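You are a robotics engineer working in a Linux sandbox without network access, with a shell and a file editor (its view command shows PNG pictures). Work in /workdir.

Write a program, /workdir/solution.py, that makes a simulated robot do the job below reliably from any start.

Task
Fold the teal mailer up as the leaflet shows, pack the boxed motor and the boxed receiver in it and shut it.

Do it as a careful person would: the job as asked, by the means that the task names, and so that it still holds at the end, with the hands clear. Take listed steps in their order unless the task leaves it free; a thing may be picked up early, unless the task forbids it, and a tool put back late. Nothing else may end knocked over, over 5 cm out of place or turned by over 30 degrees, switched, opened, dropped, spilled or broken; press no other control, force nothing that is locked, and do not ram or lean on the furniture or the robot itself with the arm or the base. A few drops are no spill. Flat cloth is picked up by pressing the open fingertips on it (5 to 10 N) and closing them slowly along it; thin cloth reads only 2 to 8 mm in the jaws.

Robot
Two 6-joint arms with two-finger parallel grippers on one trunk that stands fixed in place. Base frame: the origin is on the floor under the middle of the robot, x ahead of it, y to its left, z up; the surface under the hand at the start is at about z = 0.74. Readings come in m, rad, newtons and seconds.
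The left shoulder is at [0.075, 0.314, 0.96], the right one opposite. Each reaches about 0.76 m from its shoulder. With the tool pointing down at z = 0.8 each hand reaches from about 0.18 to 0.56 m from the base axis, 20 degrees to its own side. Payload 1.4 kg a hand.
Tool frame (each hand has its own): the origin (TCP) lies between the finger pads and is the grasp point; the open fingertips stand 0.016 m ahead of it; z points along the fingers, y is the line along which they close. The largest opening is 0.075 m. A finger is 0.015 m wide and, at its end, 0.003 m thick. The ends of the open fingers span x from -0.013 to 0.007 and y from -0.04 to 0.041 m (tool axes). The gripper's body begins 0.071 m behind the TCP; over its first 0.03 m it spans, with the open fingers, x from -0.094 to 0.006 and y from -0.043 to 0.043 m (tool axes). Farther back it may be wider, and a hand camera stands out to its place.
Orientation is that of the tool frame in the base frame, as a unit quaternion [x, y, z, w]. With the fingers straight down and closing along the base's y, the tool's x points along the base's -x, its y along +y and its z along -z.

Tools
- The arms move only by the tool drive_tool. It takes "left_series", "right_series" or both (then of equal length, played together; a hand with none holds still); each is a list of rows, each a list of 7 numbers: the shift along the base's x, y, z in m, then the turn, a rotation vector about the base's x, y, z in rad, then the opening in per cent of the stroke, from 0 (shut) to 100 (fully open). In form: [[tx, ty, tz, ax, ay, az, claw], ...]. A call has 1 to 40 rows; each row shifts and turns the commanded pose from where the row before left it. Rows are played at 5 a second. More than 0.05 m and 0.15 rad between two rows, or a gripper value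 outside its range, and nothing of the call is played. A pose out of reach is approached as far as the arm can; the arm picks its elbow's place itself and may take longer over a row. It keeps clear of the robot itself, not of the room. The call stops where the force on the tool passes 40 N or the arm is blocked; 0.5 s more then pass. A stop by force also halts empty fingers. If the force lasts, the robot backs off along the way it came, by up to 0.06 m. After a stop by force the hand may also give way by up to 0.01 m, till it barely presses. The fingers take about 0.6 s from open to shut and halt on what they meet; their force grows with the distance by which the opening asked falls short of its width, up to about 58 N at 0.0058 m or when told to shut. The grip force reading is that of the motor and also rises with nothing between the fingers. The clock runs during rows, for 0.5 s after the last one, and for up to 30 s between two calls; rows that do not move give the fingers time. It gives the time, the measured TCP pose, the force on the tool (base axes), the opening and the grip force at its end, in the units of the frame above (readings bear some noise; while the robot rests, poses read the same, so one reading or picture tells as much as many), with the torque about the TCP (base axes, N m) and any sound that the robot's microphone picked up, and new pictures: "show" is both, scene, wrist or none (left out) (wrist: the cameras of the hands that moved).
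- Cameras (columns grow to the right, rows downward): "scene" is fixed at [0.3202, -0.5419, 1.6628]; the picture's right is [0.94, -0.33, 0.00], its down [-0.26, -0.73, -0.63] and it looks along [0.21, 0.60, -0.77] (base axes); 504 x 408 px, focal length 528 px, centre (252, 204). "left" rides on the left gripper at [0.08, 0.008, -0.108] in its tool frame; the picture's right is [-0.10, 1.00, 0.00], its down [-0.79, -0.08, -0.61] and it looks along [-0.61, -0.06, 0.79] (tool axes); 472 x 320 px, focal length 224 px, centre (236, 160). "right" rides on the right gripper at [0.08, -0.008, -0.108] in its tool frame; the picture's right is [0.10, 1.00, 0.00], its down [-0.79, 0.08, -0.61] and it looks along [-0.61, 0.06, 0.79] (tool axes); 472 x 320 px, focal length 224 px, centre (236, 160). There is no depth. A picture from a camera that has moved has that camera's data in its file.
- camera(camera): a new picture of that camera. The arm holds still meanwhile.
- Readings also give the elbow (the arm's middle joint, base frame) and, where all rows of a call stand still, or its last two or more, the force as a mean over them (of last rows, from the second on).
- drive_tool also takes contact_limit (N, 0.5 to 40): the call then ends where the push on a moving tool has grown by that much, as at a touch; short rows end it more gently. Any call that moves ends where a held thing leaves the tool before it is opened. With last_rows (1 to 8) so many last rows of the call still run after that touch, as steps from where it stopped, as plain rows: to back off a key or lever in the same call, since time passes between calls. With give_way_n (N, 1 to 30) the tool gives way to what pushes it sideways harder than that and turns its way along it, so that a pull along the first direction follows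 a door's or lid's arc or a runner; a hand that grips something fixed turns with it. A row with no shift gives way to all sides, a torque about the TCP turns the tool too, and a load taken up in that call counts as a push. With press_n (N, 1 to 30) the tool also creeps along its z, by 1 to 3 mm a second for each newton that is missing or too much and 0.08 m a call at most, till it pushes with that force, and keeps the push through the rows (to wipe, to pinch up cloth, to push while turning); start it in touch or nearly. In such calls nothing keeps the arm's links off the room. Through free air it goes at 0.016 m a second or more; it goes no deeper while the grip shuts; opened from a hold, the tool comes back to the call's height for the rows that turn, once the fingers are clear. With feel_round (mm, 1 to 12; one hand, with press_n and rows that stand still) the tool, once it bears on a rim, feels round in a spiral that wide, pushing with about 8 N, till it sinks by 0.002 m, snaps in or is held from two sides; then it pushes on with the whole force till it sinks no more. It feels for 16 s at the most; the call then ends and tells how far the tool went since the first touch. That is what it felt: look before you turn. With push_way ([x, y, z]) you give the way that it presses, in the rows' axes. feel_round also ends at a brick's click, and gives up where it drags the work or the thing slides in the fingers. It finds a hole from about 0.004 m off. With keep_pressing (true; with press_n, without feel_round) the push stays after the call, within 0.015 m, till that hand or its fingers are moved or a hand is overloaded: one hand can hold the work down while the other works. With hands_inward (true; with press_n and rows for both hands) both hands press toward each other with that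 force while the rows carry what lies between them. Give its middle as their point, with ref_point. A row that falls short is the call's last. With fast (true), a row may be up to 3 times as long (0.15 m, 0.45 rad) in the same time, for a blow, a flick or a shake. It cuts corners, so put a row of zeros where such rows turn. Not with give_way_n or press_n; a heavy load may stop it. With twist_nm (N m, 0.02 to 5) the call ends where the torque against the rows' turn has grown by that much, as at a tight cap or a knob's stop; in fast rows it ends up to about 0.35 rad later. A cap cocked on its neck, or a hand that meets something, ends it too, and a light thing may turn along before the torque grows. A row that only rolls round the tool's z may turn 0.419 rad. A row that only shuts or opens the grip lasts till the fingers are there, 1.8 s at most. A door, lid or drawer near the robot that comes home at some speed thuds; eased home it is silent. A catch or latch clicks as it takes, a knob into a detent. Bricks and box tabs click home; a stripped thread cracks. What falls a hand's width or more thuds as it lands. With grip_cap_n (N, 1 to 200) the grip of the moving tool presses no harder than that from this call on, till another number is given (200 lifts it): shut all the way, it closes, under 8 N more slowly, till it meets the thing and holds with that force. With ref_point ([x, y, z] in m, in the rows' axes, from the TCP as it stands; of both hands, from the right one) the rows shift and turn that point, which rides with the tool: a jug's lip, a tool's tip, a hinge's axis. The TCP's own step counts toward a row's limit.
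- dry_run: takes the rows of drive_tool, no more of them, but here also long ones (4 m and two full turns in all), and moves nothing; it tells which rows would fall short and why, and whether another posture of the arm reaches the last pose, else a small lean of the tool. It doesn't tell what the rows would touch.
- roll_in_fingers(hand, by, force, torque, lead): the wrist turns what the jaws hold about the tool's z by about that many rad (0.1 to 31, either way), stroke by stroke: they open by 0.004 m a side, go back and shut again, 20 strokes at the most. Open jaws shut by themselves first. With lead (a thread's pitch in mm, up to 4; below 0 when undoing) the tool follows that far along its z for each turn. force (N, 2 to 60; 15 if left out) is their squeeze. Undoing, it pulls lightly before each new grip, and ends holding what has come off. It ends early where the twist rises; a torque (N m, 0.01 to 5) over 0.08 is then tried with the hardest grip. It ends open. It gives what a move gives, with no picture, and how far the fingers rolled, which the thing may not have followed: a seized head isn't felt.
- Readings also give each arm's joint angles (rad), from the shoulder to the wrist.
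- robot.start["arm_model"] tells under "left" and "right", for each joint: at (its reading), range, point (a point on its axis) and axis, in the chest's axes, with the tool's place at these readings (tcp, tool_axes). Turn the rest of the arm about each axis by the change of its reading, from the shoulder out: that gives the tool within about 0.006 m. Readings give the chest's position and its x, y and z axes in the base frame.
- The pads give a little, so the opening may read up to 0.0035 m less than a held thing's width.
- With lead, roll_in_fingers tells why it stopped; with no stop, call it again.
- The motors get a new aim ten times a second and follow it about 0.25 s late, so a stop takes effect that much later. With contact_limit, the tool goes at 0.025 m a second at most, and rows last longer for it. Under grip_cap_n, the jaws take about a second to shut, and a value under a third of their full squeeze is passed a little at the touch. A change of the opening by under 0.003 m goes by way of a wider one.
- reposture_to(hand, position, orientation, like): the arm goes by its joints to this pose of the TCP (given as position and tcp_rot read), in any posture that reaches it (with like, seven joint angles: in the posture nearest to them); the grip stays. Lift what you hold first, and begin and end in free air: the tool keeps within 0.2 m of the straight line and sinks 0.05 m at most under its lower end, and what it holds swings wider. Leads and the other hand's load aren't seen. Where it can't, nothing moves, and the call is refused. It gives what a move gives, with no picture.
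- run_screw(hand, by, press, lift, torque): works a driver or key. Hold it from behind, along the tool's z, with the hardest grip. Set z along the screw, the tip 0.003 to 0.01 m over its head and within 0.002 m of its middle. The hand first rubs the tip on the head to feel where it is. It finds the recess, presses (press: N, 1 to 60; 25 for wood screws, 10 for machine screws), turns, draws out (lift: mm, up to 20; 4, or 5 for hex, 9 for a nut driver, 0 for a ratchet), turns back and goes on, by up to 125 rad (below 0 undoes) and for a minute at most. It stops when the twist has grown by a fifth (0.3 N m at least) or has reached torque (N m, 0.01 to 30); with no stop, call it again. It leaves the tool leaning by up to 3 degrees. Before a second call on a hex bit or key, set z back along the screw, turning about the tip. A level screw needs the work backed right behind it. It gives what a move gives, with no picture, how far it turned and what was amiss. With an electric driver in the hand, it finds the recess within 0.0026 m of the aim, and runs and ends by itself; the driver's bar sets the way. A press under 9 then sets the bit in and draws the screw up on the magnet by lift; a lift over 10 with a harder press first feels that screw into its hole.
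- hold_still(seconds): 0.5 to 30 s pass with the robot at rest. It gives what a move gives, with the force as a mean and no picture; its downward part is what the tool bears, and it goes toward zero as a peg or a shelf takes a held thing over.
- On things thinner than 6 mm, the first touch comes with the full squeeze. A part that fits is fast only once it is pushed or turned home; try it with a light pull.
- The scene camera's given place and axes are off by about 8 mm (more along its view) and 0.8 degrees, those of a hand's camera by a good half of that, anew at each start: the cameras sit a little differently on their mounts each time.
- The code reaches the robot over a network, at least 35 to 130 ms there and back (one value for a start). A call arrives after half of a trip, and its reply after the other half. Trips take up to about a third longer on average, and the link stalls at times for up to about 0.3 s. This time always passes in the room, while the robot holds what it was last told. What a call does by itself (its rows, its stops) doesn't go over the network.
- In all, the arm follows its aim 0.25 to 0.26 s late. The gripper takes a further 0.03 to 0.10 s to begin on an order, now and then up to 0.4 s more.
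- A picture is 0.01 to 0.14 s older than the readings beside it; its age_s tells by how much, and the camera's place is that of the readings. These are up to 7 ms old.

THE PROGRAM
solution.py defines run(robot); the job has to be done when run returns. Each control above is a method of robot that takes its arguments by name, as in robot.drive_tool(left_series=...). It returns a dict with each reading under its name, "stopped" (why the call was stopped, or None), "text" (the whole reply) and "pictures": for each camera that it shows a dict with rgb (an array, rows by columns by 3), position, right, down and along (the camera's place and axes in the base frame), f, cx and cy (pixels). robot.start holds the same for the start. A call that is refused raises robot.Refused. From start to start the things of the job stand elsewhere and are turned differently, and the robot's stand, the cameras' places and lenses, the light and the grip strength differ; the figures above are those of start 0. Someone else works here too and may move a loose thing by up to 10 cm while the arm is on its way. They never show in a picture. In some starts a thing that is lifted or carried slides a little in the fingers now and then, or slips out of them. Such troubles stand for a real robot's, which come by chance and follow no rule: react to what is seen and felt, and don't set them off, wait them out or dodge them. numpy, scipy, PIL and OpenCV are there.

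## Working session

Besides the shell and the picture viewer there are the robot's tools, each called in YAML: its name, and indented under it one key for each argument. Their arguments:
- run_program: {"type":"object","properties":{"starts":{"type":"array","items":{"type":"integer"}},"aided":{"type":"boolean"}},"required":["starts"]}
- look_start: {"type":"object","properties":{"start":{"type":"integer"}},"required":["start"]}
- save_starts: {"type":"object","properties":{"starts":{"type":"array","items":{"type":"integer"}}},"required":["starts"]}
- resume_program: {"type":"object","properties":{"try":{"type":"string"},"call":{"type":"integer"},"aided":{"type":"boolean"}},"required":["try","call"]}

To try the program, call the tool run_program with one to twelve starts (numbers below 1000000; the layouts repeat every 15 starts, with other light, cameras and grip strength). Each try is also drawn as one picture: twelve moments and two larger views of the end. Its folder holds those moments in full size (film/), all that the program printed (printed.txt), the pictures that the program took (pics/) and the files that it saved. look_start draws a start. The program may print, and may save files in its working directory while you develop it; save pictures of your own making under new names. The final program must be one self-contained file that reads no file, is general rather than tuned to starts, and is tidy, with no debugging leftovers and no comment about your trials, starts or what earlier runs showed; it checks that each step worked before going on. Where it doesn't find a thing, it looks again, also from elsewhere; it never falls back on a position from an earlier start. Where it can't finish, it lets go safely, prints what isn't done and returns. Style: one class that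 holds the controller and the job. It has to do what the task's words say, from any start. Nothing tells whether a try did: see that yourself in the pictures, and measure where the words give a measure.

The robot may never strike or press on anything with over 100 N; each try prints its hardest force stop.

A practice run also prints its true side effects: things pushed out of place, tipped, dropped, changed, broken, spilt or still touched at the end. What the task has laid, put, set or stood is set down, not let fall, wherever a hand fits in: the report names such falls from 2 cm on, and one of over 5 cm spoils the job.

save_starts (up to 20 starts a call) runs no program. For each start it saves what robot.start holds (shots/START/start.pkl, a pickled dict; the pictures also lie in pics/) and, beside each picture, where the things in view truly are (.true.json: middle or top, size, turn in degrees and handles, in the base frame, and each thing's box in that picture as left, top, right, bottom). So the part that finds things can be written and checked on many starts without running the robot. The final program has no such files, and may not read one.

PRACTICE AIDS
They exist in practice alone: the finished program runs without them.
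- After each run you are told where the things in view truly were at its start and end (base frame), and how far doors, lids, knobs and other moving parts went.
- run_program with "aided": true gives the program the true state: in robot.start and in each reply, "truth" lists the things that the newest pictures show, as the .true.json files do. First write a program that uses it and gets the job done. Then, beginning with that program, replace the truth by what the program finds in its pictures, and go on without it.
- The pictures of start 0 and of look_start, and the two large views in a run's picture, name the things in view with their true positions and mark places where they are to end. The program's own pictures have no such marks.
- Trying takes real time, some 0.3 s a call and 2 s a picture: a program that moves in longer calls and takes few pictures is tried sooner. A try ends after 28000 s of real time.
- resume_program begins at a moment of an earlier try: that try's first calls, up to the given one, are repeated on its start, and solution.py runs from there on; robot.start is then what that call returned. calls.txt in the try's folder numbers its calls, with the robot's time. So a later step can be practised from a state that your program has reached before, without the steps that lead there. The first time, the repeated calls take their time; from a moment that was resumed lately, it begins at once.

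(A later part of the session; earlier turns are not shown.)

```bash
cd /workdir/src; cat 2_see.py
```

```text
    # ---- The mailer's model ----

    def build_blank(self):
        """A map of the flat blank's panels, and points along their edges."""
        self.panel_map = np.zeros((720, 840), np.uint8)
        points, normals, owners = [], [], []
        for index, (_, _, _, outline) in enumerate(BLANK.values()):
            outline = np.array(outline, float)
            cv2.fillPoly(self.panel_map, [np.int32(((outline + (210, 110)) * 2 - .5) * 8)], index + 1, shift=3)
            for start, end in zip(outline, np.roll(outline, -1, 0)):
                length = np.linalg.norm(end - start)
                count = int(length / 4)
                points += [start + (end - start) * (k + .5) / count for k in range(count)]
                normals += [np.array([end[1] - start[1], start[0] - end[0], 0]) / length] * count
                owners += [index] * count
        self.edge_points, self.edge_normals, self.edge_owners = map(np.array, (points, normals, owners))
        self.edge_is_cut = self.panel_at(self.edge_points + self.edge_normals[:, :2]) == 0
        self.edge_points -= CREASE_INSET * self.edge_normals[:, :2] * ~self.edge_is_cut[:, None]
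        self.rides_on = np.eye(len(PANELS), dtype=bool)
        for index, (parent, *_) in enumerate(BLANK.values()):
            if parent:
                self.rides_on[index] |= self.rides_on[PANELS.index(parent)]

    def panel_at(self, points):
        cells = np.clip((points + (210, 110)) * 2, 0, (839, 719)).astype(int)
        return self.panel_map[cells[..., 1], cells[..., 0]]

    def mailer(self, state=None):
        """The state holds the mailer's x, y and yaw, then the angle of each crease."""
        x, y, yaw = (self.state if state is None else state)[:3]
        return frame(spin(Z * yaw), (x, y, TABLE))

    def angle(self, panel):
        return np.degrees(self.state[2 + PANELS.index(panel)])

    def expect(self, panel, degrees, doubt):
        """Note where a crease should now stand, give or take `doubt` degrees."""
        index = 2 + PANELS.index(panel)
        self.state[index] = np.radians(degrees)
        self.spread[index], self.spread[:, index] = 0, 0
        self.spread[index, index] = np.radians(doubt) ** 2

    def panel_frames(self, state):
        """For each panel: where its flat coordinates lie, its crease's axis and a point on that."""
        frames, axes, pivots = [self.mailer(state)], [Z], [self.mailer(state)[:3, 3]]
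        for (parent, away, crease, _), angle in zip(list(BLANK.values())[1:], state[3:]):
            held_by, axis, pivot = frames[PANELS.index(parent)], cross(away, Z), away * crease + Z * CARD / 2
            frames.append(held_by @ hinge(axis, pivot, angle))
            axes.append(held_by[:3, :3] @ axis)
            pivots.append(carry(held_by, pivot))
        return np.array(frames), np.array(axes), np.array(pivots)

    def depths(self, frames, eye, targets):
        """Where the rays from the eye meet each panel, as a share of the way to their targets."""
        result = np.full((len(frames), len(targets)), np.inf)
        for index, pose in enumerate(frames):
            start, rays = (eye - pose[:3, 3]) @ pose[:3, :3], (targets - eye) @ pose[:3, :3]
            for face in (0, CARD):
                share = (face - start[2]) / np.where(np.abs(rays[:, 2]) < 1e-6, 1e-6, rays[:, 2])
                hit = (share > 0) & (self.panel_at(start[:2] + rays[:, :2] * share[:, None]) == index + 1)
                result[index, hit] = np.minimum(result[index, hit], share[hit])
        return result

    # ---- Pictures ----

    @staticmethod
    def given_camera(picture):
        axes = np.array([picture[key] for key in ('right', 'down', 'along')]).T
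        return frame(Rotation.from_matrix(axes).as_matrix(), np.array(picture['position']) * 1e3)

    def wrist_camera(self, arm, tip, errors):
        return tip @ nudge(arm.mount, errors[22:])

    def take(self, side):
        """A view from a hand's camera, or with side 0 from the scene camera."""
        name = HANDS.get(side, 'scene')
        reply = self.robot.camera(camera=name)
        picture = reply['pictures'][name]
        self.calls += 1  #D
        self.keep_truth(reply)  #D
        view = SimpleNamespace(side=side, rgb=picture['rgb'].astype(np.float32), focal=picture['f'],
                               centre=np.array([picture['cx'], picture['cy']]) - .5)
        if side:
            arm = self.arms[side]
            arm.local = np.zeros(6)
            tip = self.true_pose(arm, arm.joints)
            view.joints, view.pivot = arm.joints, tip[:3, 3]
            view.camera, view.doubt = self.wrist_camera(arm, tip, arm.errors), np.r_[[1.2] * 3, [.004] * 3]
        else:
            given = self.given_camera(picture)
            view.pivot = given[:3, 3]
            view.camera, view.doubt = nudge(given, self.scene_error), np.r_[[1] * 3, [.001] * 3]
        view.twist = np.zeros(6)
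        view.hidden = self.robot_mask(view)
        self.tint_view(view)
        return view

    @staticmethod
    def tint_view(view):
        red, green, blue = np.moveaxis(view.rgb, 2, 0)
        view.tint = green - red
        view.teal = (np.clip((view.tint / (green + red + 10) - .06) / .14, 0, 1)
                     * np.clip((.14 - np.abs((blue - green) / (blue + green + 10) + .01)) / .04, 0, 1))
        view.evidence = (2 * view.teal - 1) * (1 - view.hidden)

    @staticmethod
    def camera_of(view):
        pivot = frame(place=view.pivot)
        return nudge(pivot, view.twist) @ np.linalg.inv(pivot) @ view.camera

    def project(self, view, points):
        local = carry(np.linalg.inv(self.camera_of(view)), points)
        return view.centre + view.focal * local[..., :2] / np.maximum(local[..., 2:], 5)

    def on_level(self, view, pixels, height):
        """The points at a height over the table that these pixels show."""
        camera = self.camera_of(view)
        rays = np.c_[(pixels - view.centre) / view.focal, np.ones(len(pixels))] @ camera[:3, :3].T
        return camera[:3, 3] + rays * ((TABLE + height - camera[2, 3]) / np.minimum(rays[:, 2], -1e-3))[:, None]

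    @staticmethod
    def hand_shape(width):
        """Convex pieces of a hand, by their corners in the tip's frame."""
        def block(*spans):
            return np.stack(np.meshgrid(*spans), -1).reshape(-1, 3)
        pieces = [block((-102, 7), (-47, 47), (-102, -76)), block((-74, -14), (-30, 30), (-215, -100)),
                  block((-100, 7), (-28 - width / 2, 28 + width / 2), (-80, -72))]
        for sign in (1, -1):
            cuts = [block((least, 6), sign * (width / 2 + np.array([0, thick])), [-behind])
                    for behind, least, thick in FINGER]
            pieces += [np.vstack(pair) for pair in zip(cuts, cuts[1:])]
        return pieces + [block((-15, 75), (-13, 13), (-144, -134)), block((72, 106), (-20, 20), (-152, -120))]

    def robot_mask(self, view):
        """The part of a picture that the robot may cover."""
        mask = np.zeros(view.rgb.shape[:2], np.uint8)
        cube = np.stack(np.meshgrid(*[(-1, 1)] * 3), -1).reshape(-1, 3)
        to_camera = np.linalg.inv(view.camera)
        for side, arm in self.arms.items():
            tip = self.true_pose(arm, arm.joints)
            pieces = [carry(tip, piece) for piece in self.hand_shape(arm.width)]
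            if side == view.side:
                pieces = pieces[:-2]
            else:
                points = self.chain(arm, arm.joints)[1]
                pieces += [np.vstack([a + 36 * cube, b + 36 * cube]) for a, b in zip(points, points[1:])]
            for piece in pieces:
                piece = piece[carry(to_camera, piece)[:, 2] > 10]
                if len(piece) > 2:
                    pixels = np.clip(self.project(view, piece), -3000, 3000).astype(np.int32)
                    cv2.fillConvexPoly(mask, cv2.convexHull(pixels), 1)
        return cv2.dilate(mask, np.ones((7, 7), np.uint8))

    @staticmethod
    def sample(image, pixels, outside=0):
        return map_coordinates(image, [pixels[..., 1], pixels[..., 0]], order=1, cval=outside)

    def visible_edges(self, view, state, carrier=0):
        """The edge points that should show in a view as a step from teal to another colour."""
        frames, axes, pivots = self.panel_frames(state)
        eye = self.camera_of(view)[:3, 3]
        poses = frames[self.edge_owners]
        upper = np.einsum('ni,ni->n', eye - poses[:, :3, 3], poses[:, :3, 2]) > CARD / 2
        points = np.einsum('nij,nj->ni', poses[:, :3, :3], np.c_[self.edge_points, CARD * upper]) + poses[:, :3, 3]
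        normals = np.einsum('nij,nj->ni', poses[:, :3, :3], self.edge_normals)
        pixels = self.project(view, points)
        keep = np.flatnonzero((self.sample(view.hidden, pixels, 1) == 0) & self.rides_on[self.edge_owners, carrier])
        points, normals, pixels, faces = points[keep], normals[keep], pixels[keep], poses[keep, :3, 2]
        along = self.project(view, points + cross(faces, normals)) - pixels
        across = along[:, ::-1] * (1, -1) / np.maximum(np.linalg.norm(along, axis=1), 1e-6)[:, None]
        zoom = np.einsum('ni,ni->n', self.project(view, points + normals) - pixels, across)
        across *= np.sign(zoom)[:, None]
        back = points + faces * np.where(upper[keep], -CARD, CARD)[:, None]
        rim = np.einsum('ni,ni->n', self.project(view, back) - pixels, across)
        distance = np.linalg.norm(points - eye, axis=1)
        camera = self.camera_of(view)
        outward = across @ camera[:3, :2].T * (distance / view.focal)[:, None]
        inside, outside = np.split(self.depths(frames, eye, np.vstack(
            [points - 1.5 * outward, points + (2 + np.maximum(rim, 0))[:, None] * outward])), 2, axis=1)
        owners = self.edge_owners[keep]
        own = inside[owners, np.arange(len(keep))]
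        cut = self.edge_is_cut[keep]
        usable = (np.isfinite(own) & (inside.min(0) > own - 1 / distance) & (np.abs(zoom) > .1)
                  & np.where(cut, (rim > 1.2) & (outside.min(0) > 1) | np.isinf(outside.min(0)),
                             (rim < 0) & np.isinf(outside.min(0))))
        return SimpleNamespace(points=points[usable], pixels=pixels[usable], across=across[usable],
                               owners=owners[usable], axes=axes, pivots=pivots)

    def find_steps(self, view, edges, reach):
        """For each edge point, how far off the nearest clear step lies and how clear it is."""
        span = int(min(30, 2.5 * reach.max() + 2))
        offsets = np.arange(-span - 2, span + 2.1, .5)
        line = edges.pixels[:, None] + edges.across[:, None] * offsets[:, None]
        teal, tint = self.sample(view.teal, line, np.nan), self.sample(view.tint, line)
        teal[self.sample(view.hidden, line) > 0] = np.nan
        step = np.nan_to_num(np.minimum(teal[:, :-8], teal[:, 1:-7] + .3) - np.minimum(teal[:, 6:-2], teal[:, 8:]))
        step *= np.clip((tint[:, 3:-5] - tint[:, 5:-3]) / (.25 * np.abs(tint[:, :-8]) + 3), 0, 2) / 4 + .5
        rows = np.arange(len(step))
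        best = np.argmax(step * np.exp(-.5 * (offsets[4:-4] / (1.5 * reach[:, None] + 1.5)) ** 2), axis=1)
        window = np.minimum.accumulate(tint[rows[:, None], best[:, None] + np.arange(9)][:, 1:], axis=1)
        share = (window - window[:, -1:]) / (window[:, :1] - window[:, -1:] + 1e-3)
        return offsets[best] + .25 + share.sum(1) / 2, np.clip((step[rows, best] - .2) / .4, 0, 1)

    def edge_slopes(self, view, edges):
        """How each edge point moves across its edge with the state and with the camera."""
        camera = self.camera_of(view)
        local = carry(np.linalg.inv(camera), edges.points)
        pull = np.c_[edges.across, -np.einsum('ni,ni->n', edges.across, local[:, :2]) / local[:, 2]]
        pull = pull * (view.focal / local[:, 2:]) @ camera[:3, :3].T
        swing = cross(edges.axes, edges.points[:, None] - edges.pivots)
        by_state = np.c_[pull[:, :2], np.einsum('nki,ni->nk', swing, pull) * self.rides_on[edges.owners]]
        return by_state, -np.c_[pull, cross(edges.points - view.pivot, pull)]

    def fit(self, views, state, spread, widths=(12, 8, 5, 3, 2, 1.2, .8, .8)):
        """Fit the model's edges to the views. Gives the state, its spread and the share of edges found."""
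        size = len(state)
        prior = np.diag(np.r_[np.zeros(size), np.concatenate([view.doubt ** 2 for view in views])])
        prior[:size, :size] = spread
        mean = np.r_[state, np.zeros(6 * len(views))]
        guess = np.r_[state, np.concatenate([view.twist for view in views])]
        for width in widths:
            matrix = np.linalg.inv(prior)
            vector = matrix @ (mean - guess)
            found, sought = np.zeros((2, len(PANELS)))
            for number, view in enumerate(views):
                edges = view.edges = self.visible_edges(view, guess[:size])
                if not len(edges.points):
                    continue
                slopes = np.zeros((len(edges.points), len(guess)))
                slopes[:, :size], slopes[:, size + 6 * number:][:, :6] = self.edge_slopes(view, edges)
                reach = np.clip(np.sqrt(np.einsum('ni,ij,nj->n', slopes, prior, slopes)), .8, width)
                misses, clear = self.find_steps(view, edges, reach)
                weights = clear / (1 + (misses / reach) ** 2) ** 2 / (reach + .4) ** 2
                matrix += slopes.T @ (slopes * weights[:, None])
                vector += slopes.T @ (weights * misses)
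                view.hits = (clear > .3) & (np.abs(misses) < 1.5)
                found += np.bincount(edges.owners, view.hits, len(PANELS))
                sought += np.bincount(edges.owners, minlength=len(PANELS))
            guess = guess + np.linalg.solve(matrix, vector)
            for view, twist in zip(views, guess[size:].reshape(-1, 6)):
                view.twist = twist
        return SimpleNamespace(state=guess[:size], spread=np.linalg.inv(matrix)[:size, :size], found=found,
                               sought=sought, share=found.sum() / max(sought.sum(), 30),
                               certainty=matrix[size:, size:], twists=[view.twist for view in views])

    def silhouette(self, view, state):
        mask = np.zeros(view.teal.shape, np.uint8)
        to_camera = np.linalg.inv(self.camera_of(view))
        for pose, (*_, outline) in zip(self.panel_frames(state)[0], BLANK.values()):
            points = carry(pose, np.c_[outline, np.full(len(outline), CARD / 2)])
            points = points[carry(to_camera, points)[:, 2] > 10]
            if len(points) > 2:
                cv2.fillPoly(mask, [np.int32(np.clip(self.project(view, points), -3000, 3000) * 8)], 1, shift=3)
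        return mask

    def from_above(self, view, image, middle, half, cell, height=CARD):
        """An image redrawn as a map of the table about `middle`, rows along x and columns along y."""
        ticks = np.arange(-half, half + 1, cell)
        grid = np.stack(np.meshgrid(middle[0] + ticks, middle[1] + ticks, [TABLE + height], indexing='ij'), -1)
        pixels = self.project(view, grid[:, :, 0]).astype(np.float32)
        return cv2.remap(image.astype(np.float32), pixels[..., 0], pixels[..., 1], cv2.INTER_LINEAR)

    def search(self, views, state, half, yaws):
        """The state with the place and yaw at which the flat blank best covers the teal in the views."""
        cell, size = 4, 252
        evidence = sum(self.from_above(view, view.evidence, state, half + size, cell) for view in views)
        ticks = np.arange(-size, size + 1, cell)
        grid = np.stack(np.meshgrid(ticks, ticks, indexing='ij'), -1)
        best = (-np.inf, state)
        for yaw in state[2] + np.radians(yaws):
            shape = np.float32(self.panel_at(grid @ spin(Z * yaw)[:2, :2]) > 0)
            score = cv2.matchTemplate(evidence, shape, cv2.TM_CCORR)
            place = state[:2] + np.array(np.unravel_index(np.argmax(score), score.shape)) * cell - half
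            best = max(best, (score.max(), np.r_[place, yaw, state[3:]]), key=lambda pair: pair[0])
        return best[1]

    def cover(self, views, state):
        """How well the mailer in this state covers the teal in the views, and nothing else."""
        return sum(cv2.sumElems(view.evidence * self.silhouette(view, state))[0] for view in views) / 80

    def support(self, views, state, carrier=0):
        """The same, together with how many edges of a panel and of those it carries show where they should."""
        total = self.cover(views, state)
        for view in views:
            edges = self.visible_edges(view, state, carrier)
            if len(edges.points):
                misses, clear = self.find_steps(view, edges, np.full(len(edges.points), 2))
                total += np.sum(clear * np.exp(-(misses / 3) ** 2) - .3)
        return total

    def slide_onto_teal(self, views, state):
        """The state shifted and turned for as long as that covers more teal."""
        steps = [np.r_[step, np.zeros(len(state) - 3)] / np.r_[1, 1, 130, np.ones(len(state) - 3)]
                 for step in np.ndindex(3, 3, 3) for step in [np.subtract(step, 1)] if np.abs(step).sum() < 3]
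        for size in (45, 45, 22, 22, 11, 11, 5, 5):
            state = max((state + size * step for step in steps), key=partial(self.cover, views))
        return state

    def locate(self, views, state, spread):
        """Fit the model; try other angles for creases in doubt, and other places if it fits badly."""
        def better(start, loosened=(), doubts=()):
            loose = (best.prior[1] if best else spread).copy()
            for index, doubt in zip(loosened, doubts):
                loose[index], loose[:, index], loose[index, index] = 0, 0, doubt ** 2
            fit = self.fit(views, start, loose)
            fit.score, fit.prior = self.support(views, fit.state), (start, loose)
            fit = best if best and best.score > fit.score - 2 else fit
            for view, twist in zip(views, fit.twists):
                view.twist = twist
            return fit

        best = None
        best = better(state)
        for thorough in (False, True):
            if best.share < .62:
                place = self.slide_onto_teal(views, best.state)[:3]
                best = better(np.r_[place, best.prior[0][3:]], (0, 1, 2), (10, 10, .08))
            for carrier in range(1, len(PANELS)):
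                index, missing = 2 + carrier, (best.sought - best.found)[self.rides_on[:, carrier]].sum()
                if spread[index, index] > .08 ** 2 or thorough and missing > .2 * best.sought.sum():
                    angles = state[index] + np.radians(np.r_[-150:-30:6, -30:30:3, 30:151:6])
                    angles = angles[(angles > -.8) & (angles < 2.8)]
                    trials = np.tile(best.state, (len(angles), 1))
                    trials[:, index] = angles
                    angle = max(trials, key=lambda trial: self.support(views, trial, carrier)
                                - min(15 * abs(trial[index] - state[index]), 14))[index]
                    if abs(angle - best.state[index]) > .04:
                        start = np.r_[best.state[:3], best.prior[0][3:]]
                        start[index] = angle
                        best = better(start, [index], [.1])
            if best.share > .55:
                break
        return best

    def look(self, *sides, shift=4):
        """Update the mailer's model from these cameras; it may have slid by `shift` mm. Tells whether they showed it."""
        since = self.calls  #D
        views = [self.take(side) for side in sides]
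        spread = self.spread + np.diag(np.r_[shift, shift, shift / 150, [.01] * (len(PANELS) - 1)] ** 2)
        true = self.true_angles(since)  #D
        self.save_look(views, spread, true)  #D
        fit = self.locate(views, self.state, spread)
        if self.closing() > 60:
            ajar = self.state.copy()
            ajar[[2 + PANELS.index('lid'), 2 + PANELS.index('tuck')]] = np.radians((40, 55))
            fit = max(fit, self.locate(views, ajar, spread), key=lambda each: each.score)
        self.report(views, fit, true)  #D
        if fit.share > .55:
            self.state, self.spread = fit.state, fit.spread
            for view, twist in zip(views, fit.twists):
                if view.side:
                    self.arms[view.side].local = twist
        for arm in self.arms.values():
            arm.goal = self.true_pose(arm, arm.wanted)
        self.require(fit.share > .25 or fit.sought.sum() < 100, 'the mailer is not as it should be')
        return fit.share > .55
```

```bash
cd /workdir/src; cat 3_cal.py 4_lay.py 5_tools.py
```

```text
    # ---- Learning the arms' and cameras' errors from the flat blank ----

    def sight(self, view, rough):
        """Place a hand's camera against the flat blank, for the calibration."""
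        view.doubt = np.r_[[15] * 3, [.05] * 3] if rough else np.r_[[5] * 3, [.02] * 3]
        still = np.eye(len(self.state)) * 1e-10
        state = self.search([view], self.state, 60, range(-9, 10, 3)) if rough else self.state
        fit = self.fit([view], state, still, widths=(16, 12, 8, 8, 5, 5, 3, 2, 1.2, .8, .8))
        if fit.share < .85: self.log('sight', view.side, fit.share, fit.sought.sum(), view.twist[:3], view.twist[3:] * 1e3)  #D
        if fit.share > .75 and fit.found.sum() > 70:
            noise = np.linalg.inv(fit.certainty) + np.diag(np.r_[[.7] * 3, [.0025] * 3] ** 2)
            self.sightings[-1].append((view.side, view.joints, np.linalg.cholesky(np.linalg.inv(noise)).T,
                                       np.linalg.inv(self.mailer(state)) @ self.camera_of(view)))

    def tip_corners(self, width):
        return np.array([(TIP_CORNER + Y * width / 2) * (1, sign, 1) for sign in (1, -1)])

    def find_fingertips(self, side, views):
        """The pixels of both open fingertips, in what the views of a hand have in common."""
        arm, view = self.arms[side], views[0]
        colours = np.array([each.rgb[..., ::2] - each.rgb[..., 1:2] for each in views])
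        colourful = np.sort(np.linalg.norm(colours, axis=3), axis=0)[-(len(views) + 1) // 2:].mean(0)
        local = carry(np.linalg.inv(arm.mount), self.tip_corners(arm.width))
        found, guesses = [], view.centre + view.focal * local[:, :2] / local[:, 2:]
        for guess in guesses:
            corner = np.int32(guess) - (30, 30)
            patch = cv2.resize(colourful[corner[1]:, corner[0]:][:70, :60], None, fx=4, fy=4)
            grey = np.uint8(patch < (np.percentile(patch, 3) + np.percentile(patch, 60)) / 2)
            _, labels, stats, _ = cv2.connectedComponentsWithStats(cv2.morphologyEx(grey, cv2.MORPH_OPEN, np.ones((3, 3))))
            if len(stats) < 2:
                return None
            rows, columns = np.nonzero(labels == 1 + np.argmax(stats[1:, cv2.CC_STAT_AREA]))
            found.append(corner + np.array([columns[rows < rows.min() + 8].mean() + .5, rows.min()]) / 4 - .5)
        found = np.array(found)
        self.log('tips', side, found.ravel(), np.diff(found - guesses, axis=0))  #D
        if (np.abs(np.diff(found - guesses, axis=0)) > (10, 4)).any():
            return None
        return (found - view.centre) / view.focal, arm.width

    def solve_errors(self):
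        """The arms' errors, and the blank's places, that explain all sightings best. Gives the worst misfit."""
        def sighting(side, joints, weight, camera, values):
            arm, errors = self.arms[side], values[:count]
            seen = self.mailer(values[count:]) @ camera @ np.linalg.inv(self.wrist_camera(arm, np.eye(4), errors))
            return weight @ twist_between(self.true_pose(arm, joints, errors), seen)

        def fingertips(side, rays, width, errors):
            camera = self.wrist_camera(self.arms[side], np.eye(4), errors)
            local = carry(np.linalg.inv(camera), self.tip_corners(width))
            return (local[:, :2] / local[:, 2:] - rays).ravel() / .0015

        count = len(ERROR_SPREAD)
        own = {RIGHT: np.arange(count), LEFT: count + np.arange(count)}
        terms = [(partial(fingertips, side, *seen), own[side]) for side, seen in self.fingertips.items() if seen]
        for place, sightings in enumerate(self.sightings):
            terms += [(partial(sighting, *seen), np.r_[own[seen[0]], 2 * count + 3 * place + np.arange(3)])
                      for seen in sightings]
        values = np.concatenate([self.arms[RIGHT].errors, self.arms[LEFT].errors] + self.blank_places)
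        mean = np.r_[np.zeros(2 * count), values[2 * count:]]
        spread = np.r_[ERROR_SPREAD, ERROR_SPREAD, [30, 30, .1] * len(self.sightings)]
        for tolerance in (1e3, 30, 6, 6):
            matrix, vector = np.eye(len(values)), (mean - values) / spread
            worst = 0
            for term, used in terms:
                misfit = term(values[used])
                slopes = np.array([term(values[used] + step) - misfit for step in np.diag(spread[used] * 1e-3)]) * 1e3
                weight = 1 / (1 + misfit @ misfit / tolerance ** 2)
                matrix[np.ix_(used, used)] += weight * slopes @ slopes.T
                vector[used] -= weight * slopes @ misfit
                worst = max(worst, np.linalg.norm(misfit))
            values = values + spread * np.linalg.solve(matrix, vector)
        for side, arm in self.arms.items():
            arm.errors = values[own[side]]
            arm.goal = self.true_pose(arm, arm.wanted)
        self.blank_places = list(values[2 * count:].reshape(-1, 3))
        self.state[:3] = self.blank_places[-1]
        self.log('solved', worst, np.sqrt(np.mean((values / spread)[:2 * count] ** 2)), self.state[:2], np.degrees(self.state[2]))  #D
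        return worst

    def square_frame(self, place):
        """A frame on the table that lies as the mailer's does when its lid is farthest from the robot."""
        return self.mailer(np.r_[place[:2], -np.pi / 2])

    def reachable(self, side, point):
        try:
            return .5 < self.joints_for(self.arms[side], point.pose, USUAL_POSTURE)[2] < 2.65
        except Failed:
            return False

    def gather_sightings(self, viewpoints):
        origin = self.square_frame(carry(self.mailer(), BLANK_MIDDLE))
        self.sightings.append([])
        self.blank_places.append(self.state[:3].copy())
        views = {side: [] for side in HANDS}
        for number, (place, angles) in enumerate(viewpoints):
            points = {side: self.at(side, place, attitude(*angles), STROKE, origin=origin) for side in HANDS}
            points = {side: [point] for side, point in points.items() if self.reachable(side, point)}
            self.travel(points)
            for side in points:
                views[side].append(self.take(side))
                self.sight(views[side][-1], rough=len(views[side]) < 3)
            if number < 2:
                self.solve_errors()
        for side in HANDS:
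            if len(views[side]) > 2 and not self.fingertips.get(side):
                self.fingertips[side] = self.find_fingertips(side, views[side])

    def calibrate(self, viewpoints):
        """Look at the flat blank from several places and learn where hands and cameras truly are."""
        errors, fingertips = [arm.errors for arm in self.arms.values()], dict(self.fingertips)
        for tolerance in (5, 5, 8):
            self.gather_sightings(viewpoints)
            if self.solve_errors() < tolerance and all(sum(seen[0] == side for seen in self.sightings[-1]) > 1 for side in HANDS):
                break
            del self.sightings[-1], self.blank_places[-1]
            self.arms[RIGHT].errors, self.arms[LEFT].errors = errors
            self.fingertips = dict(fingertips)
            self.find_blank()
        else:
            raise Failed('the hand cameras do not agree on where the blank is')
        view = self.take(0)
        view.doubt = np.r_[[12] * 3, [.015] * 3]
        if self.fit([view], self.state, np.eye(len(self.state)) * 1e-10).share > .6:
            self.scene_error = self.scene_error + view.twist


    # ---- Laying things out ----

    def find_blank(self, views=None):
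        """Look for the flat blank all over the mat."""
        for number in range(2 * len(LOOKOUTS)):
            views = views or self.survey(number)
            start = self.search(views, np.r_[450, 0, 0, self.state[3:]], 280, range(0, 360, 6))
            for view in views:
                view.doubt = view.doubt * (3 if self.sightings else 10)
            fit = self.fit(views, start, np.diag(np.r_[100, 100, .01, [1e-6] * (len(PANELS) - 1)]), (16, 12, 8, 5, 3, 2, 1.2, .8))
            self.log('found', fit.state[:2], np.degrees(fit.state[2]), fit.share, fit.sought.sum(), self.peek())  #D
            if fit.share > .6:
                self.state[:3], self.spread[:3, :3] = fit.state[:3], np.diag([9, 9, 4e-4])
                self.spread[:3, 3:], self.spread[3:, :3] = 0, 0
                for arm in self.arms.values():
                    arm.goal = self.true_pose(arm, arm.wanted)
                return
            views = None
        raise Failed('the blank is nowhere to be seen')

    def map_mat(self, views):
        """Find how far the bare mat goes, and choose where on it the mailer is to be folded."""
        votes = 0
        for view in views:
            near, farther = (cv2.dilate(self.silhouette(view, self.state), np.ones((size, size))) for size in (13, 35))
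            red, _, blue = np.moveaxis(view.rgb, 2, 0)
            warmth, seen = (red - blue) / (red + blue + 10), (near == 0) & (view.hidden == 0)
            if (seen & (farther > 0)).sum() > 200:
                usual = np.median(warmth[seen & (farther > 0)])
                votes = votes + usual * self.from_above(view, np.where(warmth < .45 * usual, 1, -1) * seen, (500, 0), 500, 5, 0)
        foreign = np.uint8((votes > 0) & (np.arange(201) > 86)[:, None])
        foreign = cv2.morphologyEx(cv2.morphologyEx(foreign, cv2.MORPH_CLOSE, np.ones((3, 3))), cv2.MORPH_OPEN, np.ones((13, 13)))
        self.room_map = 5 * cv2.distanceTransform(1 - foreign, cv2.DIST_L2, 5)
        outline = np.c_[self.edge_points, np.zeros(len(self.edge_points))]
        self.target = next(((x, 0) for x in range(405, 350, -5) if self.room(carry(self.square_frame((x, 0)), outline)).min() > 12), (350, 0))
        self.log('target', self.target, 'room', self.room(np.array([[450, 0], [530, 230], [530, -230]])))  #D
        cv2.imwrite('room.png', np.uint8(np.dstack([foreign * 255, np.clip(votes * 300 + 128, 0, 255), np.clip(self.room_map, 0, 255)]))[::-1, ::-1])  #D

    def room(self, points):
        """How far points on the mat are from its far and side ends and from the leaflet."""
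        return self.sample(self.room_map, (points[:, 1::-1] + (500, 0)) / 5)

    def next_stroke(self, state):
        """The frame about the blank's middle, and where the next stroke is to take it: x, y and yaw."""
        now = np.r_[carry(self.mailer(state), BLANK_MIDDLE)[:2], state[2]]
        final = carry(self.square_frame(self.target), BLANK_MIDDLE)[:2]
        swing = wrap(-np.pi / 2 - state[2], 2 * np.pi)
        if abs(swing) > .45:
            places = final - np.outer(np.arange(0, 61, 5), (1, 0))
            final = places[np.argmax(np.minimum(self.room(places), 228))]
            cramped = self.room(now[None])[0] < 215 and np.linalg.norm(now[:2] - final) > 25
            swing = 0 if cramped else np.clip(swing, -1.05, 1.05)
        return now, np.r_[final, now[2] + swing]

    def state_about(self, middle):
        return np.r_[carry(self.mailer(middle), -BLANK_MIDDLE)[:2], middle[2], self.state[3:]]

    def merit(self, name, spots):
        """By how much a box at each spot would be in the way of the blank, the hands or other things (0 or below)."""
        local = carry(np.linalg.inv(self.square_frame(self.target)), np.c_[spots, np.full(len(spots), TABLE)])
        gaps = [np.linalg.norm(np.maximum(np.abs(local[:, :2] - (0, y)) - half, 0), axis=1) - 30 for y, half in HAND_ZONES]
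        gaps += [np.linalg.norm(spots - place[:2], axis=1) - 100 for other, place in self.boxes.items() if other != name]
        outline, state = np.c_[self.edge_points, np.zeros(len(self.edge_points))][::3], self.state
        for _ in range(6 if self.angle('back') < 30 else 0):
            for middle in np.linspace(*self.next_stroke(state), 8):
                state = self.state_about(middle)
                gaps.append(2 * np.linalg.norm(spots[:, None] - carry(self.mailer(state), outline)[:, :2], axis=2).min(1) - 90)
        return np.minimum(np.min(gaps, axis=0), 0)

    def in_nook(self, side, nook, axes, middle, gap=0, height=0):
        """A waypoint with the shut fingertips in a nook of the blank, whose middle is at x, y and yaw."""
        seat = carry(self.mailer(self.state_about(middle)), (*nook[:2], 0) + gap * turn(Z, nook[2]) @ X)
        return self.at(side, (height + self.ahead(axes, Z)) * Z - 3 * axes[:, 0], axes, origin=self.square_frame(seat))

    def choose_nooks(self, start, end):
        """Each hand's nook and attitude for a stroke, so that the hands stay side by side."""
        def slant(pair):
            line = np.arctan2(pair[0][1] - pair[1][1], pair[0][0] - pair[1][0])
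            return max(abs(wrap(line + middle[2] + np.pi / 2, 2 * np.pi)) for middle in (start, end))

        for pair in sorted((pair[::order] for pair in NOOKS for order in (1, -1)), key=slant)[:3]:
            holds = {side: (nook, axes) for side, nook in zip(HANDS, pair)
                     for axes in (attitude(16, 90, 0, -32), attitude(0, 90, 0, -8), attitude(8, 90, 0, -18))
                     if all(self.reachable(side, self.in_nook(side, nook, axes, middle, 14, height))
                            for middle in (start, end) for height in (0, 50))}
            if len(holds) == 2 and slant(pair) < 1.1:
                return holds
        return None

    def slide_blank(self):
        """Take the flat blank between both hands' fingertips and slide it a stroke towards the target."""
        def finger(side, share, gap, height=0, down=0, squeeze=0, drag=0):
            point, soon, inner = (self.in_nook(side, *holds[side], start + (end - start) * (share + later), gap - deeper, height)
                                  for later, deeper in ((0, 0), (.01, 0), (0, 1)))
            way, inward = ((other.pose - point.pose)[:3, 3] for other in (soon, inner))
            point.push = drag * way / (np.linalg.norm(way) + .01) + squeeze * inward - down * Z
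            return point

        def go(pace, *steps):
            self.move({side: [finger(side, *step) for step in steps] for side in HANDS}, pace)

        start, goal = self.next_stroke(self.state)
        for part in ((1, 1, 1), (1, 1, .5), (1, 1, 0), (.5, .5, 0)):
            end = start + (goal - start) * part
            holds = self.choose_nooks(start, end)
            if holds:
                break
        self.require(holds, 'the blank is out of reach')
        self.log('stroke', start, end, [h[0] for h in holds.values()])  #D
        go(35, (0, 14, 50), (0, 14, 10))
        go(4, (0, 14, 0), (0, 14, 0, 3.5), (0, 0, 0, 3.5, 2.5))
        go(7, *[(share, 0, 0, 3.5, 1.5, 2) for share in np.linspace(0, 1, 9)[1:]])
        go(5, (1, 0, 0, 2), (1, 10, 0, 1, -1), (1, 14, 15))
        origin = self.square_frame(end)
        self.move({side: [self.here(side, 35 * Z), self.at(side, (100, -70, 100), attitude(20, 40, 20), origin=origin)] for side in HANDS})
        self.state = self.state_about(end)
        self.find_blank([self.take(side) for side in HANDS])

    def squareness(self):
        """By how many mm the blank lies within its tolerance of the target."""
        start, end = self.next_stroke(self.state)
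        return 10 - max(170 * abs(end[2] - start[2]), np.linalg.norm(end[:2] - start[:2]))
    # ---- Handling card ----

    def lie(self, side, name, degrees=None):
        """Where a panel's flat coordinates lie for the right hand, at its own or another angle."""
        panel = name if name in BLANK else (name, side)
        state = self.state.copy()
        if degrees is not None:
            state[2 + PANELS.index(panel)] = np.radians(degrees)
        mirror = np.diag([side, 1., 1, 1])
        return mirror @ np.linalg.inv(self.mailer()) @ self.panel_frames(state)[0][PANELS.index(panel)] @ mirror

    @staticmethod
    def ahead(axes, way, finger=None):
        """How far the end of the shut fingers, or of one finger, reaches along `way` from its middle."""
        return np.abs(way @ axes) @ (6, 2.5 if finger is None else 1.25, 0)

    def against(self, side, name, point, axes, push=(0, 0, 0), gap=0):
        """A waypoint with the shut fingertips behind a point of a panel and the fingers just touching
        its outer face or its edge; `push` is in the panel's axes."""
        panel = self.lie(side, name)
        local = FINGER_EDGES @ (panel[:3, :3].T @ axes).T + (*point, 0)
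        behind = self.panel_at(local[:, :2]) == 1 + PANELS.index(name if name in BLANK else (name, RIGHT))
        return self.at(side, carry(panel, (*point, -gap - local[behind, 2].max())), axes, push=panel[:3, :3] @ push)

    def hold(self, side, place, axes, force=15):
        """Pin the card to the table with shut fingers."""
        x, y, z = place
        z += self.ahead(axes, Z)
        self.move({side: [self.at(side, (x, y, z) - axes[:, 2] * 45, axes), self.at(side, (x, y, z + 6), axes)]})
        self.move({side: [self.at(side, (x, y, z), axes), self.at(side, (x, y, z), axes, push=-force * Z)]}, 4)

    def let_go(self, side, back=15):
        self.move({side: [self.here(side), self.here(side, 6 * Z),
                          self.here(side, -back * self.arms[side].goal[:3, 2])]}, 12)

    def pry(self, side, name, edge, outward, axes, degrees, force, opening=60):
        """Lift a flat panel by the friction of one fingertip on its edge."""
        lower = axes[:, 1] * -np.sign(axes[2, 1]) * (opening / 2 + 1.25)
        offset = outward * self.ahead(axes, outward, 1) + Z * self.ahead(axes, Z, 1) - lower

        def go(pace, *steps):
            path = []
            for angle, gap, rise, inward, up in steps:
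                panel = self.lie(side, name, angle)
                path.append(self.at(side, carry(panel, edge) + offset + gap * outward + rise * Z, axes, opening,
                                    panel[:3, :3] @ (up * Z - inward * outward)))
            self.move({side: path}, pace)

        go(35, (0, 12, 35, 0, 0), (0, 7, 6, 0, 0))
        self.look(side)
        go(4, (0, 7, 0, 0, 0), (0, 7, 0, 0, -4))
        go(3, (0, 0, 0, 2.5, -4), (0, 0, 0, force + 2.5, -3.5))
        go(3, (0, 0, 0, force, -1), (0, 0, 0, force, 0),
           *[(angle, 0, 0, force, force * .4) for angle in np.linspace(0, degrees, 5)[1:]])
        self.log(self.peek(side))  #D
        go(6, (degrees * .6, 0, 0, force / 2, 0), (degrees / 2, 0, 0, 0, 0), (degrees / 2, 20, 0, 0, 0))

    def note(self, side, name, degrees, doubt=8):
        self.expect(name if name in BLANK else (name, side), degrees, doubt)

    def pinch(self, side, name, degrees, point, axes, opening=0, back=0, **options):
        """A waypoint with the fingers about a panel that stands at this angle; `axes` are given for the flat panel."""
        panel = self.lie(side, name, degrees)
        return self.at(side, carry(panel, (*point, CARD / 2) - back * axes[:, 2]), panel[:3, :3] @ axes, opening, **options)

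    def shifted(self, side, point, shift):
        """A waypoint shifted along the mailer's axes, without its push."""
        shift = self.mailer()[:3, :3] @ (np.array(shift) * (side, 1, 1))
        return SimpleNamespace(pose=frame(place=shift) @ point.pose, opening=point.opening, push=np.zeros(3))
```

```bash
cd /workdir/src; cat 4_boxes.py 8_run.py 9_tail.py
```

```text
    # ---- Finding the boxes ----

    @staticmethod
    def box_colour(view, name):
        """An image that rises by about 1 from the surroundings to the box."""
        red, green, blue = np.moveaxis(view.rgb, 2, 0)
        if name == 'motor':
            orange = np.log((red + 15) ** 2 / (green + 15) / (blue + 15))
            return np.clip(2 * orange - 1.3, 0, 3) * np.clip((green - blue) / (green + blue + 20) / .05 + .5, 0, 1)
        return np.log(np.minimum(red, blue) + 20) / .25

    def box_scores(self, view, name, colour, places, slack):
        """How well a box at each x, y and yaw matches a view: 1 if its outline and its top show clearly."""
        half = np.array(BOXES[name]) / 2
        normals = np.repeat([X, Y, -X, -Y], 7, 0)
        rim = (normals + cross(Z, normals) * np.tile(np.linspace(-.85, .85, 7), 4)[:, None]) * half
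        top = np.array([(x, y, 0) for x in np.linspace(-.6, .6, 7) for y in np.linspace(-.5, .5, 5)]) * half
        axes = Rotation.from_rotvec(places[:, 2:] * Z).as_matrix().transpose(0, 2, 1)
        middles = np.c_[places[:, :2], np.full(len(places), TABLE + 2 * half[2])][:, None]
        rim, normals, top = rim @ axes + middles, normals @ axes, top @ axes + middles
        sight = rim - self.camera_of(view)[:3, 3]
        if name == 'motor':
            rim[..., 2] -= 2 * half[2] * (np.sum(sight * normals, 2) < 0)
        step = normals * (slack + 1.2 * np.linalg.norm(sight, axis=2, keepdims=True) / view.focal)
        inner, outer, top = (self.sample(colour, self.project(view, points), np.nan) for points in (rim - step, rim + step, top))
        sides = np.nan_to_num(np.clip(inner - outer, -1, 1)).reshape(-1, 4, 7).mean(2)
        if name == 'motor':
            top = top - np.median(np.nan_to_num(outer), 1)[:, None]
        else:
            top = 2 * (np.median(np.nan_to_num(inner), 1)[:, None] - top)
        top = np.clip(1.6 * np.nan_to_num(np.clip(top, -1, 1)).mean(1), 0, 1)
        return .5 * sides.mean(1) + .25 * np.sort(sides, 1)[:, :2].mean(1) + .25 * top

    def spot_box(self, view, name, middle, half):
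        """The likeliest places of a box within `half` mm of a point, best first, with their scores."""
        colour, cell = self.box_colour(view, name), 4
        plan = np.uint8(self.from_above(view, 10 * colour, middle, half + 40, cell, BOXES[name][2]))
        seen = self.from_above(view, 1 - view.hidden, middle, half + 40, cell, BOXES[name][2])
        odd = np.float32(plan) - cv2.medianBlur(plan, 25)
        odd = cv2.GaussianBlur(np.minimum(np.maximum(odd, -odd / 3), 15) * seen, (0, 0), 3.5)[10:-10, 10:-10]
        peaks = np.argwhere((odd == cv2.dilate(odd, np.ones((9, 9)))) & (odd > 2))
        colour[view.hidden > 0] = np.nan
        found = []
        for peak in sorted(peaks, key=lambda peak: -odd[tuple(peak)])[:40]:
            place = np.r_[middle[:2] + peak * cell - half, 0]
            for step, turns in ((5, range(0, 180, 15)), (1.5, range(-9, 10, 3)), (.5, range(-3, 4))):
                trials = place + np.stack(np.meshgrid(*[step * np.arange(-3, 4)] * 2, np.radians(turns)), -1).reshape(-1, 3)
                scores = self.box_scores(view, name, colour, trials, .8 + step / 2)
                place = trials[scores > scores.max() - .01].mean(0) if step < 1 else trials[np.argmax(scores)]
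                if scores.max() < .2:
                    break
            found.append((scores.max(), place))
        return sorted(found, key=lambda pair: -pair[0])

    def note_box(self, name, views, middle, half, least, bonus=0):
        """Keep the best place at which the views show a box, if clearly enough; the expected place has a bonus."""
        found = [(score + bonus * (np.linalg.norm(place[:2] - middle[:2]) < 12), place)
                 for view in views for score, place in self.spot_box(view, name, middle, half)]
        score, place = max(found, key=lambda pair: pair[0], default=(0, None))
        self.log_box(name, views, score, place)  #D
        if score > least:
            self.boxes[name] = place
        return score > least

    def survey(self, number):
        """Views of the whole mat from one of the lookouts."""
        place, angles = LOOKOUTS[number % len(LOOKOUTS)]
        origin = self.square_frame((0, 0))
        self.travel({side: [self.at(side, place, attitude(*angles), STROKE, origin=origin)] for side in HANDS})
        return [self.take(side) for side in (0, RIGHT, LEFT)]

    def find_box(self, name, views=None):
        """Look for a box all over the mat."""
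        for number in range(2 * len(LOOKOUTS)):
            views = views or self.survey(number)
            if self.note_box(name, views, np.array([470, 0]), 520, .75 if number < len(LOOKOUTS) else .55):
                return
            views = None
        raise Failed(f'the {name} is nowhere to be seen')

    # ---- Handling the boxes ----

    def box_grip(self, grip, place, rise=0, opening=0, down=0, back=0):
        """A waypoint with the fingertips about a box, or above it."""
        origin = self.mailer(np.r_[place[:2], place[2] + grip.quarter * np.pi / 2])
        return self.at(grip.side, (back + 4 * np.sin(np.radians(grip.skew)), 0, GRIP_HEIGHT + rise), attitude(0, 0, 90, grip.skew),
                       opening, -down * Z, origin)

    def strain(self, grip, place):
        """How awkward a grip is for its arm; infinite if it is out of reach or touches the mailer."""
        arm = self.arms[grip.side]
        try:
            joints = np.array([self.joints_for(arm, self.box_grip(grip, place, rise).pose, USUAL_POSTURE) for rise in (0, 90)])
        except Failed:
            return np.inf
        hand = carry(self.box_grip(grip, place).pose, np.vstack(self.hand_shape(STROKE)))
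        local = carry(np.linalg.inv(self.mailer()), hand)
        crowded = self.angle('back') > 30 and (np.abs(local[:, :2] - (0, 25)) < (92, 88)).all(1).any()
        if crowded or (joints < EASY_JOINTS[0]).any() or (joints > EASY_JOINTS[1]).any():
            return np.inf
        return np.sum((2 * (joints[0] - EASY_JOINTS.mean(0)) / np.ptp(EASY_JOINTS, axis=0)) ** 2)

    def box_grips(self, name, place, for_packing=False):
        """The ways to take hold of a box, easiest first."""
        side = RIGHT if place[1] < 0 else LEFT
        quarters = (0, 2) if for_packing and name == 'receiver' else range(4)
        grips = [SimpleNamespace(side=side, quarter=quarter, skew=skew) for quarter in quarters
                 for skew in ((-10, -20, -30) if for_packing else (0, -10, -20, -30, -40))]
        for grip in grips:
            grip.width = BOXES[name][1 - grip.quarter % 2]
            grip.cost = self.strain(grip, place) + abs(grip.skew + 10) / 40 + grip.width / 20
        return sorted((grip for grip in grips if grip.cost < np.inf), key=lambda grip: grip.cost)

    def approach_box(self, name):
        """Bring the nearer hand over a box, searching for the box anew if it is gone."""
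        for number in range(4):
            place = self.boxes[name]
            grips = self.box_grips(name, place)
            self.require(grips, f'the {name} is out of reach')
            grip = grips[number * len(grips) // 4]
            self.travel({grip.side: [self.box_grip(grip, place, 110, STROKE, back=5 - grip.skew)]})
            if self.note_box(name, [self.take(grip.side)], place, 120, .65, .25):
                return
            self.find_box(name)
        raise Failed(f'the {name} is not where it was seen')

    def pick_box(self, name, grip):
        """Lift a box off the table. Tells whether the hand holds it."""
        side, seen = grip.side, self.boxes[name]
        self.move({side: [self.box_grip(grip, seen, rise, STROKE) for rise in (90, 50)]})
        if not self.note_box(name, [self.take(side)], seen, 40, .6, .3):
            return False
        place = self.boxes[name]
        place[2] = seen[2] + wrap(place[2] - seen[2], np.pi / 2 if name == 'motor' else np.pi)
        if np.linalg.norm((place - seen) * (1, 1, 60)) > 22:
            return False
        self.move({side: [self.box_grip(grip, place, rise, STROKE) for rise in (25, 0)]}, 8)
        if self.tip(side)[2] < GRIP_HEIGHT + 6:
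            self.move({side: [self.box_grip(grip, place)] * 7}, grip_cap_n=BOX_SQUEEZE)
        if self.holds(grip):
            self.move({side: [self.box_grip(grip, place, 30)]}, 8)
        if not self.holds(grip):
            self.withdraw(side)
            return False
        return True

    def holds(self, grip):
        return abs(self.arms[grip.side].width - grip.width + 1) < 5

    def withdraw(self, side, opening=STROKE):
        """Open the fingers and lift them straight up."""
        self.move({side: [self.here(side, opening=opening)] * 4}, grip_cap_n=200)
        self.move({side: [self.here(side, 25 * Z)]}, 8)
        self.move({side: [self.here(side, 80 * Z)]})

    def set_box(self, grip, place, level=0):
        """Lower a held box until it rests, and let go. Tells whether it was held until then."""
        for rise, down, pace in ((12, 0, 10), (0, 3, 3)):
            if self.holds(grip):
                self.move({grip.side: [self.box_grip(grip, place, level + rise), self.box_grip(grip, place, level + rise, down=down)]}, pace)
        held = self.holds(grip)
        self.withdraw(grip.side, grip.width + 5 if held else 0)
        return held

    def parking(self, name):
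        """A grip on a box, and a place out of the way from which it can be packed."""
        place = self.boxes[name]
        grips = self.box_grips(name, place)
        outward = 1 if place[1] > 0 else -1
        spots = np.array([(x, outward * y) for x in range(440, 640, 10) for y in range(170, 400, 10)], float)
        costs = (np.linalg.norm(spots - (self.target[0] + 100, outward * 290), axis=1)
                 - 12 * self.merit(name, spots) + 12 * np.maximum(38 - self.room(spots), 0))
        for spot in spots[np.argsort(costs)[:20]]:
            for yaw in sorted(range(0, 360, 15), key=lambda yaw: abs(wrap(yaw + 15 * outward, 180))):
                goal = np.r_[spot, np.radians(yaw)]
                for grip in grips:
                    if (abs(wrap(goal[2] - place[2], 2 * np.pi)) < 2 and self.strain(grip, goal) < np.inf
                            and self.box_grips(name, goal, for_packing=True)):
                        return grip, goal
        raise Failed(f'there is no place to put the {name} aside')

    def park_box(self, name):
        grip, goal = self.parking(name)
        self.log('park', name, vars(grip), self.boxes[name], goal)  #D
        if self.pick_box(name, grip):
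            self.move({grip.side: [self.box_grip(grip, goal, 30)]}, 20)
            if self.set_box(grip, goal):
                self.boxes[name] = goal

    def clear_mat(self):
        """Put aside the boxes that lie in the way of the blank or of the hands."""
        for name in BOXES:
            enough = -6
            for _ in range(7):
                self.approach_box(name)
                if self.merit(name, self.boxes[name][None, :2])[0] > enough:
                    break
                self.park_box(name)
                enough = min(enough, self.merit(name, self.parking(name)[1][None, :2])[0] - 20)
            else:
                raise Failed(f'the {name} could not be put aside')

    def pack_box(self, name, slot):
        """Set a box down in the mailer's right or left half."""
        for _ in range(7):
            self.approach_box(name)
            grips = self.box_grips(name, self.boxes[name], for_packing=True)
            if not grips:
                self.park_box(name)
                continue
            grip, side = grips[0], grips[0].side
            self.log('pack', name, vars(grip))  #D
            if not self.pick_box(name, grip):
                continue
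            grip.quarter = 0

            def inside(x):
                return np.r_[carry(self.mailer(), (x, 1, 0))[:2], self.state[2]]

            self.move({side: [self.box_grip(grip, inside(side * 190), 85)]}, 20)
            if self.holds(grip):
                self.look(-side)
                self.move({side: [self.box_grip(grip, inside(slot * 34), 85)]}, 20)
            self.set_box(grip, inside(slot * 34), CARD)
            self.move({side: [self.at(side, (side * slot * 34 - 25, 0, 115), attitude(0, 0, 90), STROKE)]})
            packed = self.note_box(name, [self.take(side)], inside(slot * 34), 40, .55)
            self.stand_by(side)
            if packed:
                return
            self.find_box(name)
        raise Failed(f'the {name} is not in the mailer')

    # ---- The job ----

    @staticmethod
    def require(condition, trouble):
        if not condition:
            raise Failed(trouble)

    def inspect(self, shift=8):
        """Look at the mailer with both hands, from other places if that does not show it."""
        for number, (place, angles) in enumerate(LID_INSPECTIONS if self.angle('tuck') > 20 else INSPECTIONS):
            self.travel({side: [self.at(side, place, attitude(*angles))] for side in HANDS})
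            with suppress(Failed):
                if self.look(RIGHT, LEFT, *[0][:number], shift=shift * (1 + number)):
                    return
            self.loosen()
        raise Failed('the mailer is not as it should be')

    def loosen(self):
        """Allow for creases that do not stand where they were left."""
        for panel in PANELS[1:]:
            self.expect(panel, self.angle(panel), 8 if abs(self.angle(panel)) > 5 else 2)

    def retreat(self):
        """Let go gently with both hands and draw them back."""
        for side, arm in self.arms.items():
            opening = min(STROKE, arm.width + 14) if arm.opening < arm.width - 1.2 else arm.opening
            for shift in (0 * Z, 0 * Z, 20 * Z - 35 * arm.goal[:3, 2], max(0, TABLE + 80 - arm.goal[2, 3]) * Z):
                with suppress(Failed):
                    self.move({side: [self.here(side, shift, opening)] * 2}, 12, grip_cap_n=200)
        for side in HANDS:
            self.resume_aim(side)

    def recover(self):
        """After a mishap: get clear, see how the mailer is, and right it if it has tipped onto its back."""
        self.retreat()
        self.loosen()
        try:
            self.inspect()
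        except Failed:
            if not 30 < self.angle('back') < 65:
                raise
            self.pin(LEFT, self.angle('back'))
            self.let_go(LEFT, 110)
            self.inspect()

    def achieve(self, aim, step, margin, slack=0, tries=4):
        """Repeat a step until its margin is above 0; at the last try, above minus `slack`."""
        for self.tries in range(tries):
            if margin() > 0:
                break
            try:
                step()
            except Failed as trouble:
                print(f'{aim}: {trouble}')
                self.log('TROUBLE', aim, trouble, getattr(MailerJob, 'unreach', '') if 'reach' in str(trouble) else '')  #D
                self.recover()
            self.log('TRY', aim, self.tries, 'margin %.1f' % margin())  #D
        self.require(margin() > -slack, aim)

    def beyond(self, degrees, *panels):
        """The margin by which some creases all stand beyond an angle."""
        return lambda: min(map(self.angle, panels)) - degrees

    def lay_out(self):
        self.find_blank()
        self.calibrate(FIRST_VIEWS)
        views = self.survey(1)
        self.find_blank(views)
        self.map_mat(views + self.survey(2))
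        for name in BOXES:
            self.find_box(name, views)
        self.clear_mat()
        self.mark('cleared')  #D
        self.find_blank()
        self.achieve('lay the blank square', self.slide_blank, self.squareness, 10, 12)
        self.calibrate(CLOSE_VIEWS)

    def begin_back_wall(self):
        if self.squareness() < -15:
            self.slide_blank()
        elif self.angle(('back ear', RIGHT)) < 8:
            self.lift_back_ear()
        else:
            self.start_back_wall()

    def raise_walls(self):
        self.achieve('lift the back wall', self.begin_back_wall, self.beyond(9, 'back'), tries=10)
        self.achieve('raise the back wall', self.raise_back_wall, self.beyond(44, 'back'), 5)
        self.mark('back')  #D
        self.achieve('raise the front wall', self.raise_front_wall, self.beyond(35, 'front'))
        self.achieve('stand the front wall upright', self.crease_front_wall, self.beyond(81, 'front'), 6, 3)

    def fold_all_ears(self):
        for side, name in HANDS.items():
            self.achieve(f'fold the {name} ears in', partial(self.fold_ears, side),
                         self.beyond(75, ('front ear', side), ('back ear', side)), 15, 3)

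    def lift_strips(self):
        for side, name in HANDS.items():
            self.achieve(f'raise the {name} wall', partial(self.lift_strip, side), self.beyond(25, ('outer', side)))

    def close_wall(self, side):
        """Fold a side strip over the ears and into its slot, while the other hand holds the mailer."""
        self.stand_by(side)
        if side == RIGHT:
            self.hold_back_wall(LEFT)
        else:
            self.clamp(RIGHT)
        self.look(side, shift=6)
        if self.angle('lid') > -10:
            self.lean_lid(side)
            self.stand_by(side)
            self.look(side)
        self.wrap_strip(side)
        self.look(side)
        if sum(self.strip(side)) > 235:
            self.press_wall(side)
        if self.clicked:
            self.latched.add(side)
        self.stand_by(side)
        if side == RIGHT:
            self.release(LEFT, 44.5, -10)
            self.expect('back', 79, 5)
        else:
            self.carry_mailer(RIGHT, (410, 0))
            self.release(RIGHT)
        self.inspect()

    def close_walls(self):
        for side, name in HANDS.items():
            self.achieve(f'lock the {name} wall', partial(self.close_wall, side),
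                         lambda: sum(self.strip(side)) - 240 - 100 * (side not in self.latched), tries=3)
            self.mark(name)  #D

    def pack(self):
        slot = LEFT if self.boxes['motor'][1] > self.boxes['receiver'][1] else RIGHT
        self.pack_box('motor', slot)
        self.inspect()
        self.pack_box('receiver', -slot)
        self.inspect()

    def with_front_held(self, step, side):
        """Do a step with one hand while the other holds the front wall."""
        self.hold_front_wall(-side, self.angle('front'))
        self.look(side)
        step(side)
        if self.arms[-side].force.any():
            self.stand_by(side)
            self.release(-side)
        self.inspect()

    def fold_flaps(self):
        for side, name in HANDS.items():
            self.achieve(f'fold the {name} wing in', partial(self.with_front_held, self.fold_wing, side),
                         self.beyond(86, ('wing', side)), 6, 2)
        self.mark('wings')  #D
        self.achieve('fold the tuck flap', partial(self.with_front_held, self.fold_tuck, LEFT), self.beyond(35, 'tuck'), tries=2)

    def shut(self):
        self.achieve('shut the lid', partial(self.close_lid, RIGHT), lambda: self.closing() - 76, tries=3)

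    def finish(self):
        self.achieve('square the walls', self.square_up, self.beyond(85, 'front', 'back'), 10, 3)

    def run(self, first=0):
        steps = [self.lay_out, self.raise_walls, self.fold_all_ears, self.lift_strips, self.close_walls,
                 self.pack, self.fold_flaps, self.shut, self.finish]
        for number, step in list(enumerate(steps))[first:]:
            try:
                step()
            except Failed as reason:
                print('Not done:', reason)
                self.log('FAILED', step.__name__, reason, getattr(MailerJob, 'unreach', '') if 'reach' in str(reason) else '')  #D
                self.retreat()
                break
            self.mark(f's{number + 1}')  #D
        self.log('END', self.peek(RIGHT, LEFT, 0))  #D

def run(robot):
    MailerJob(robot).run()
```

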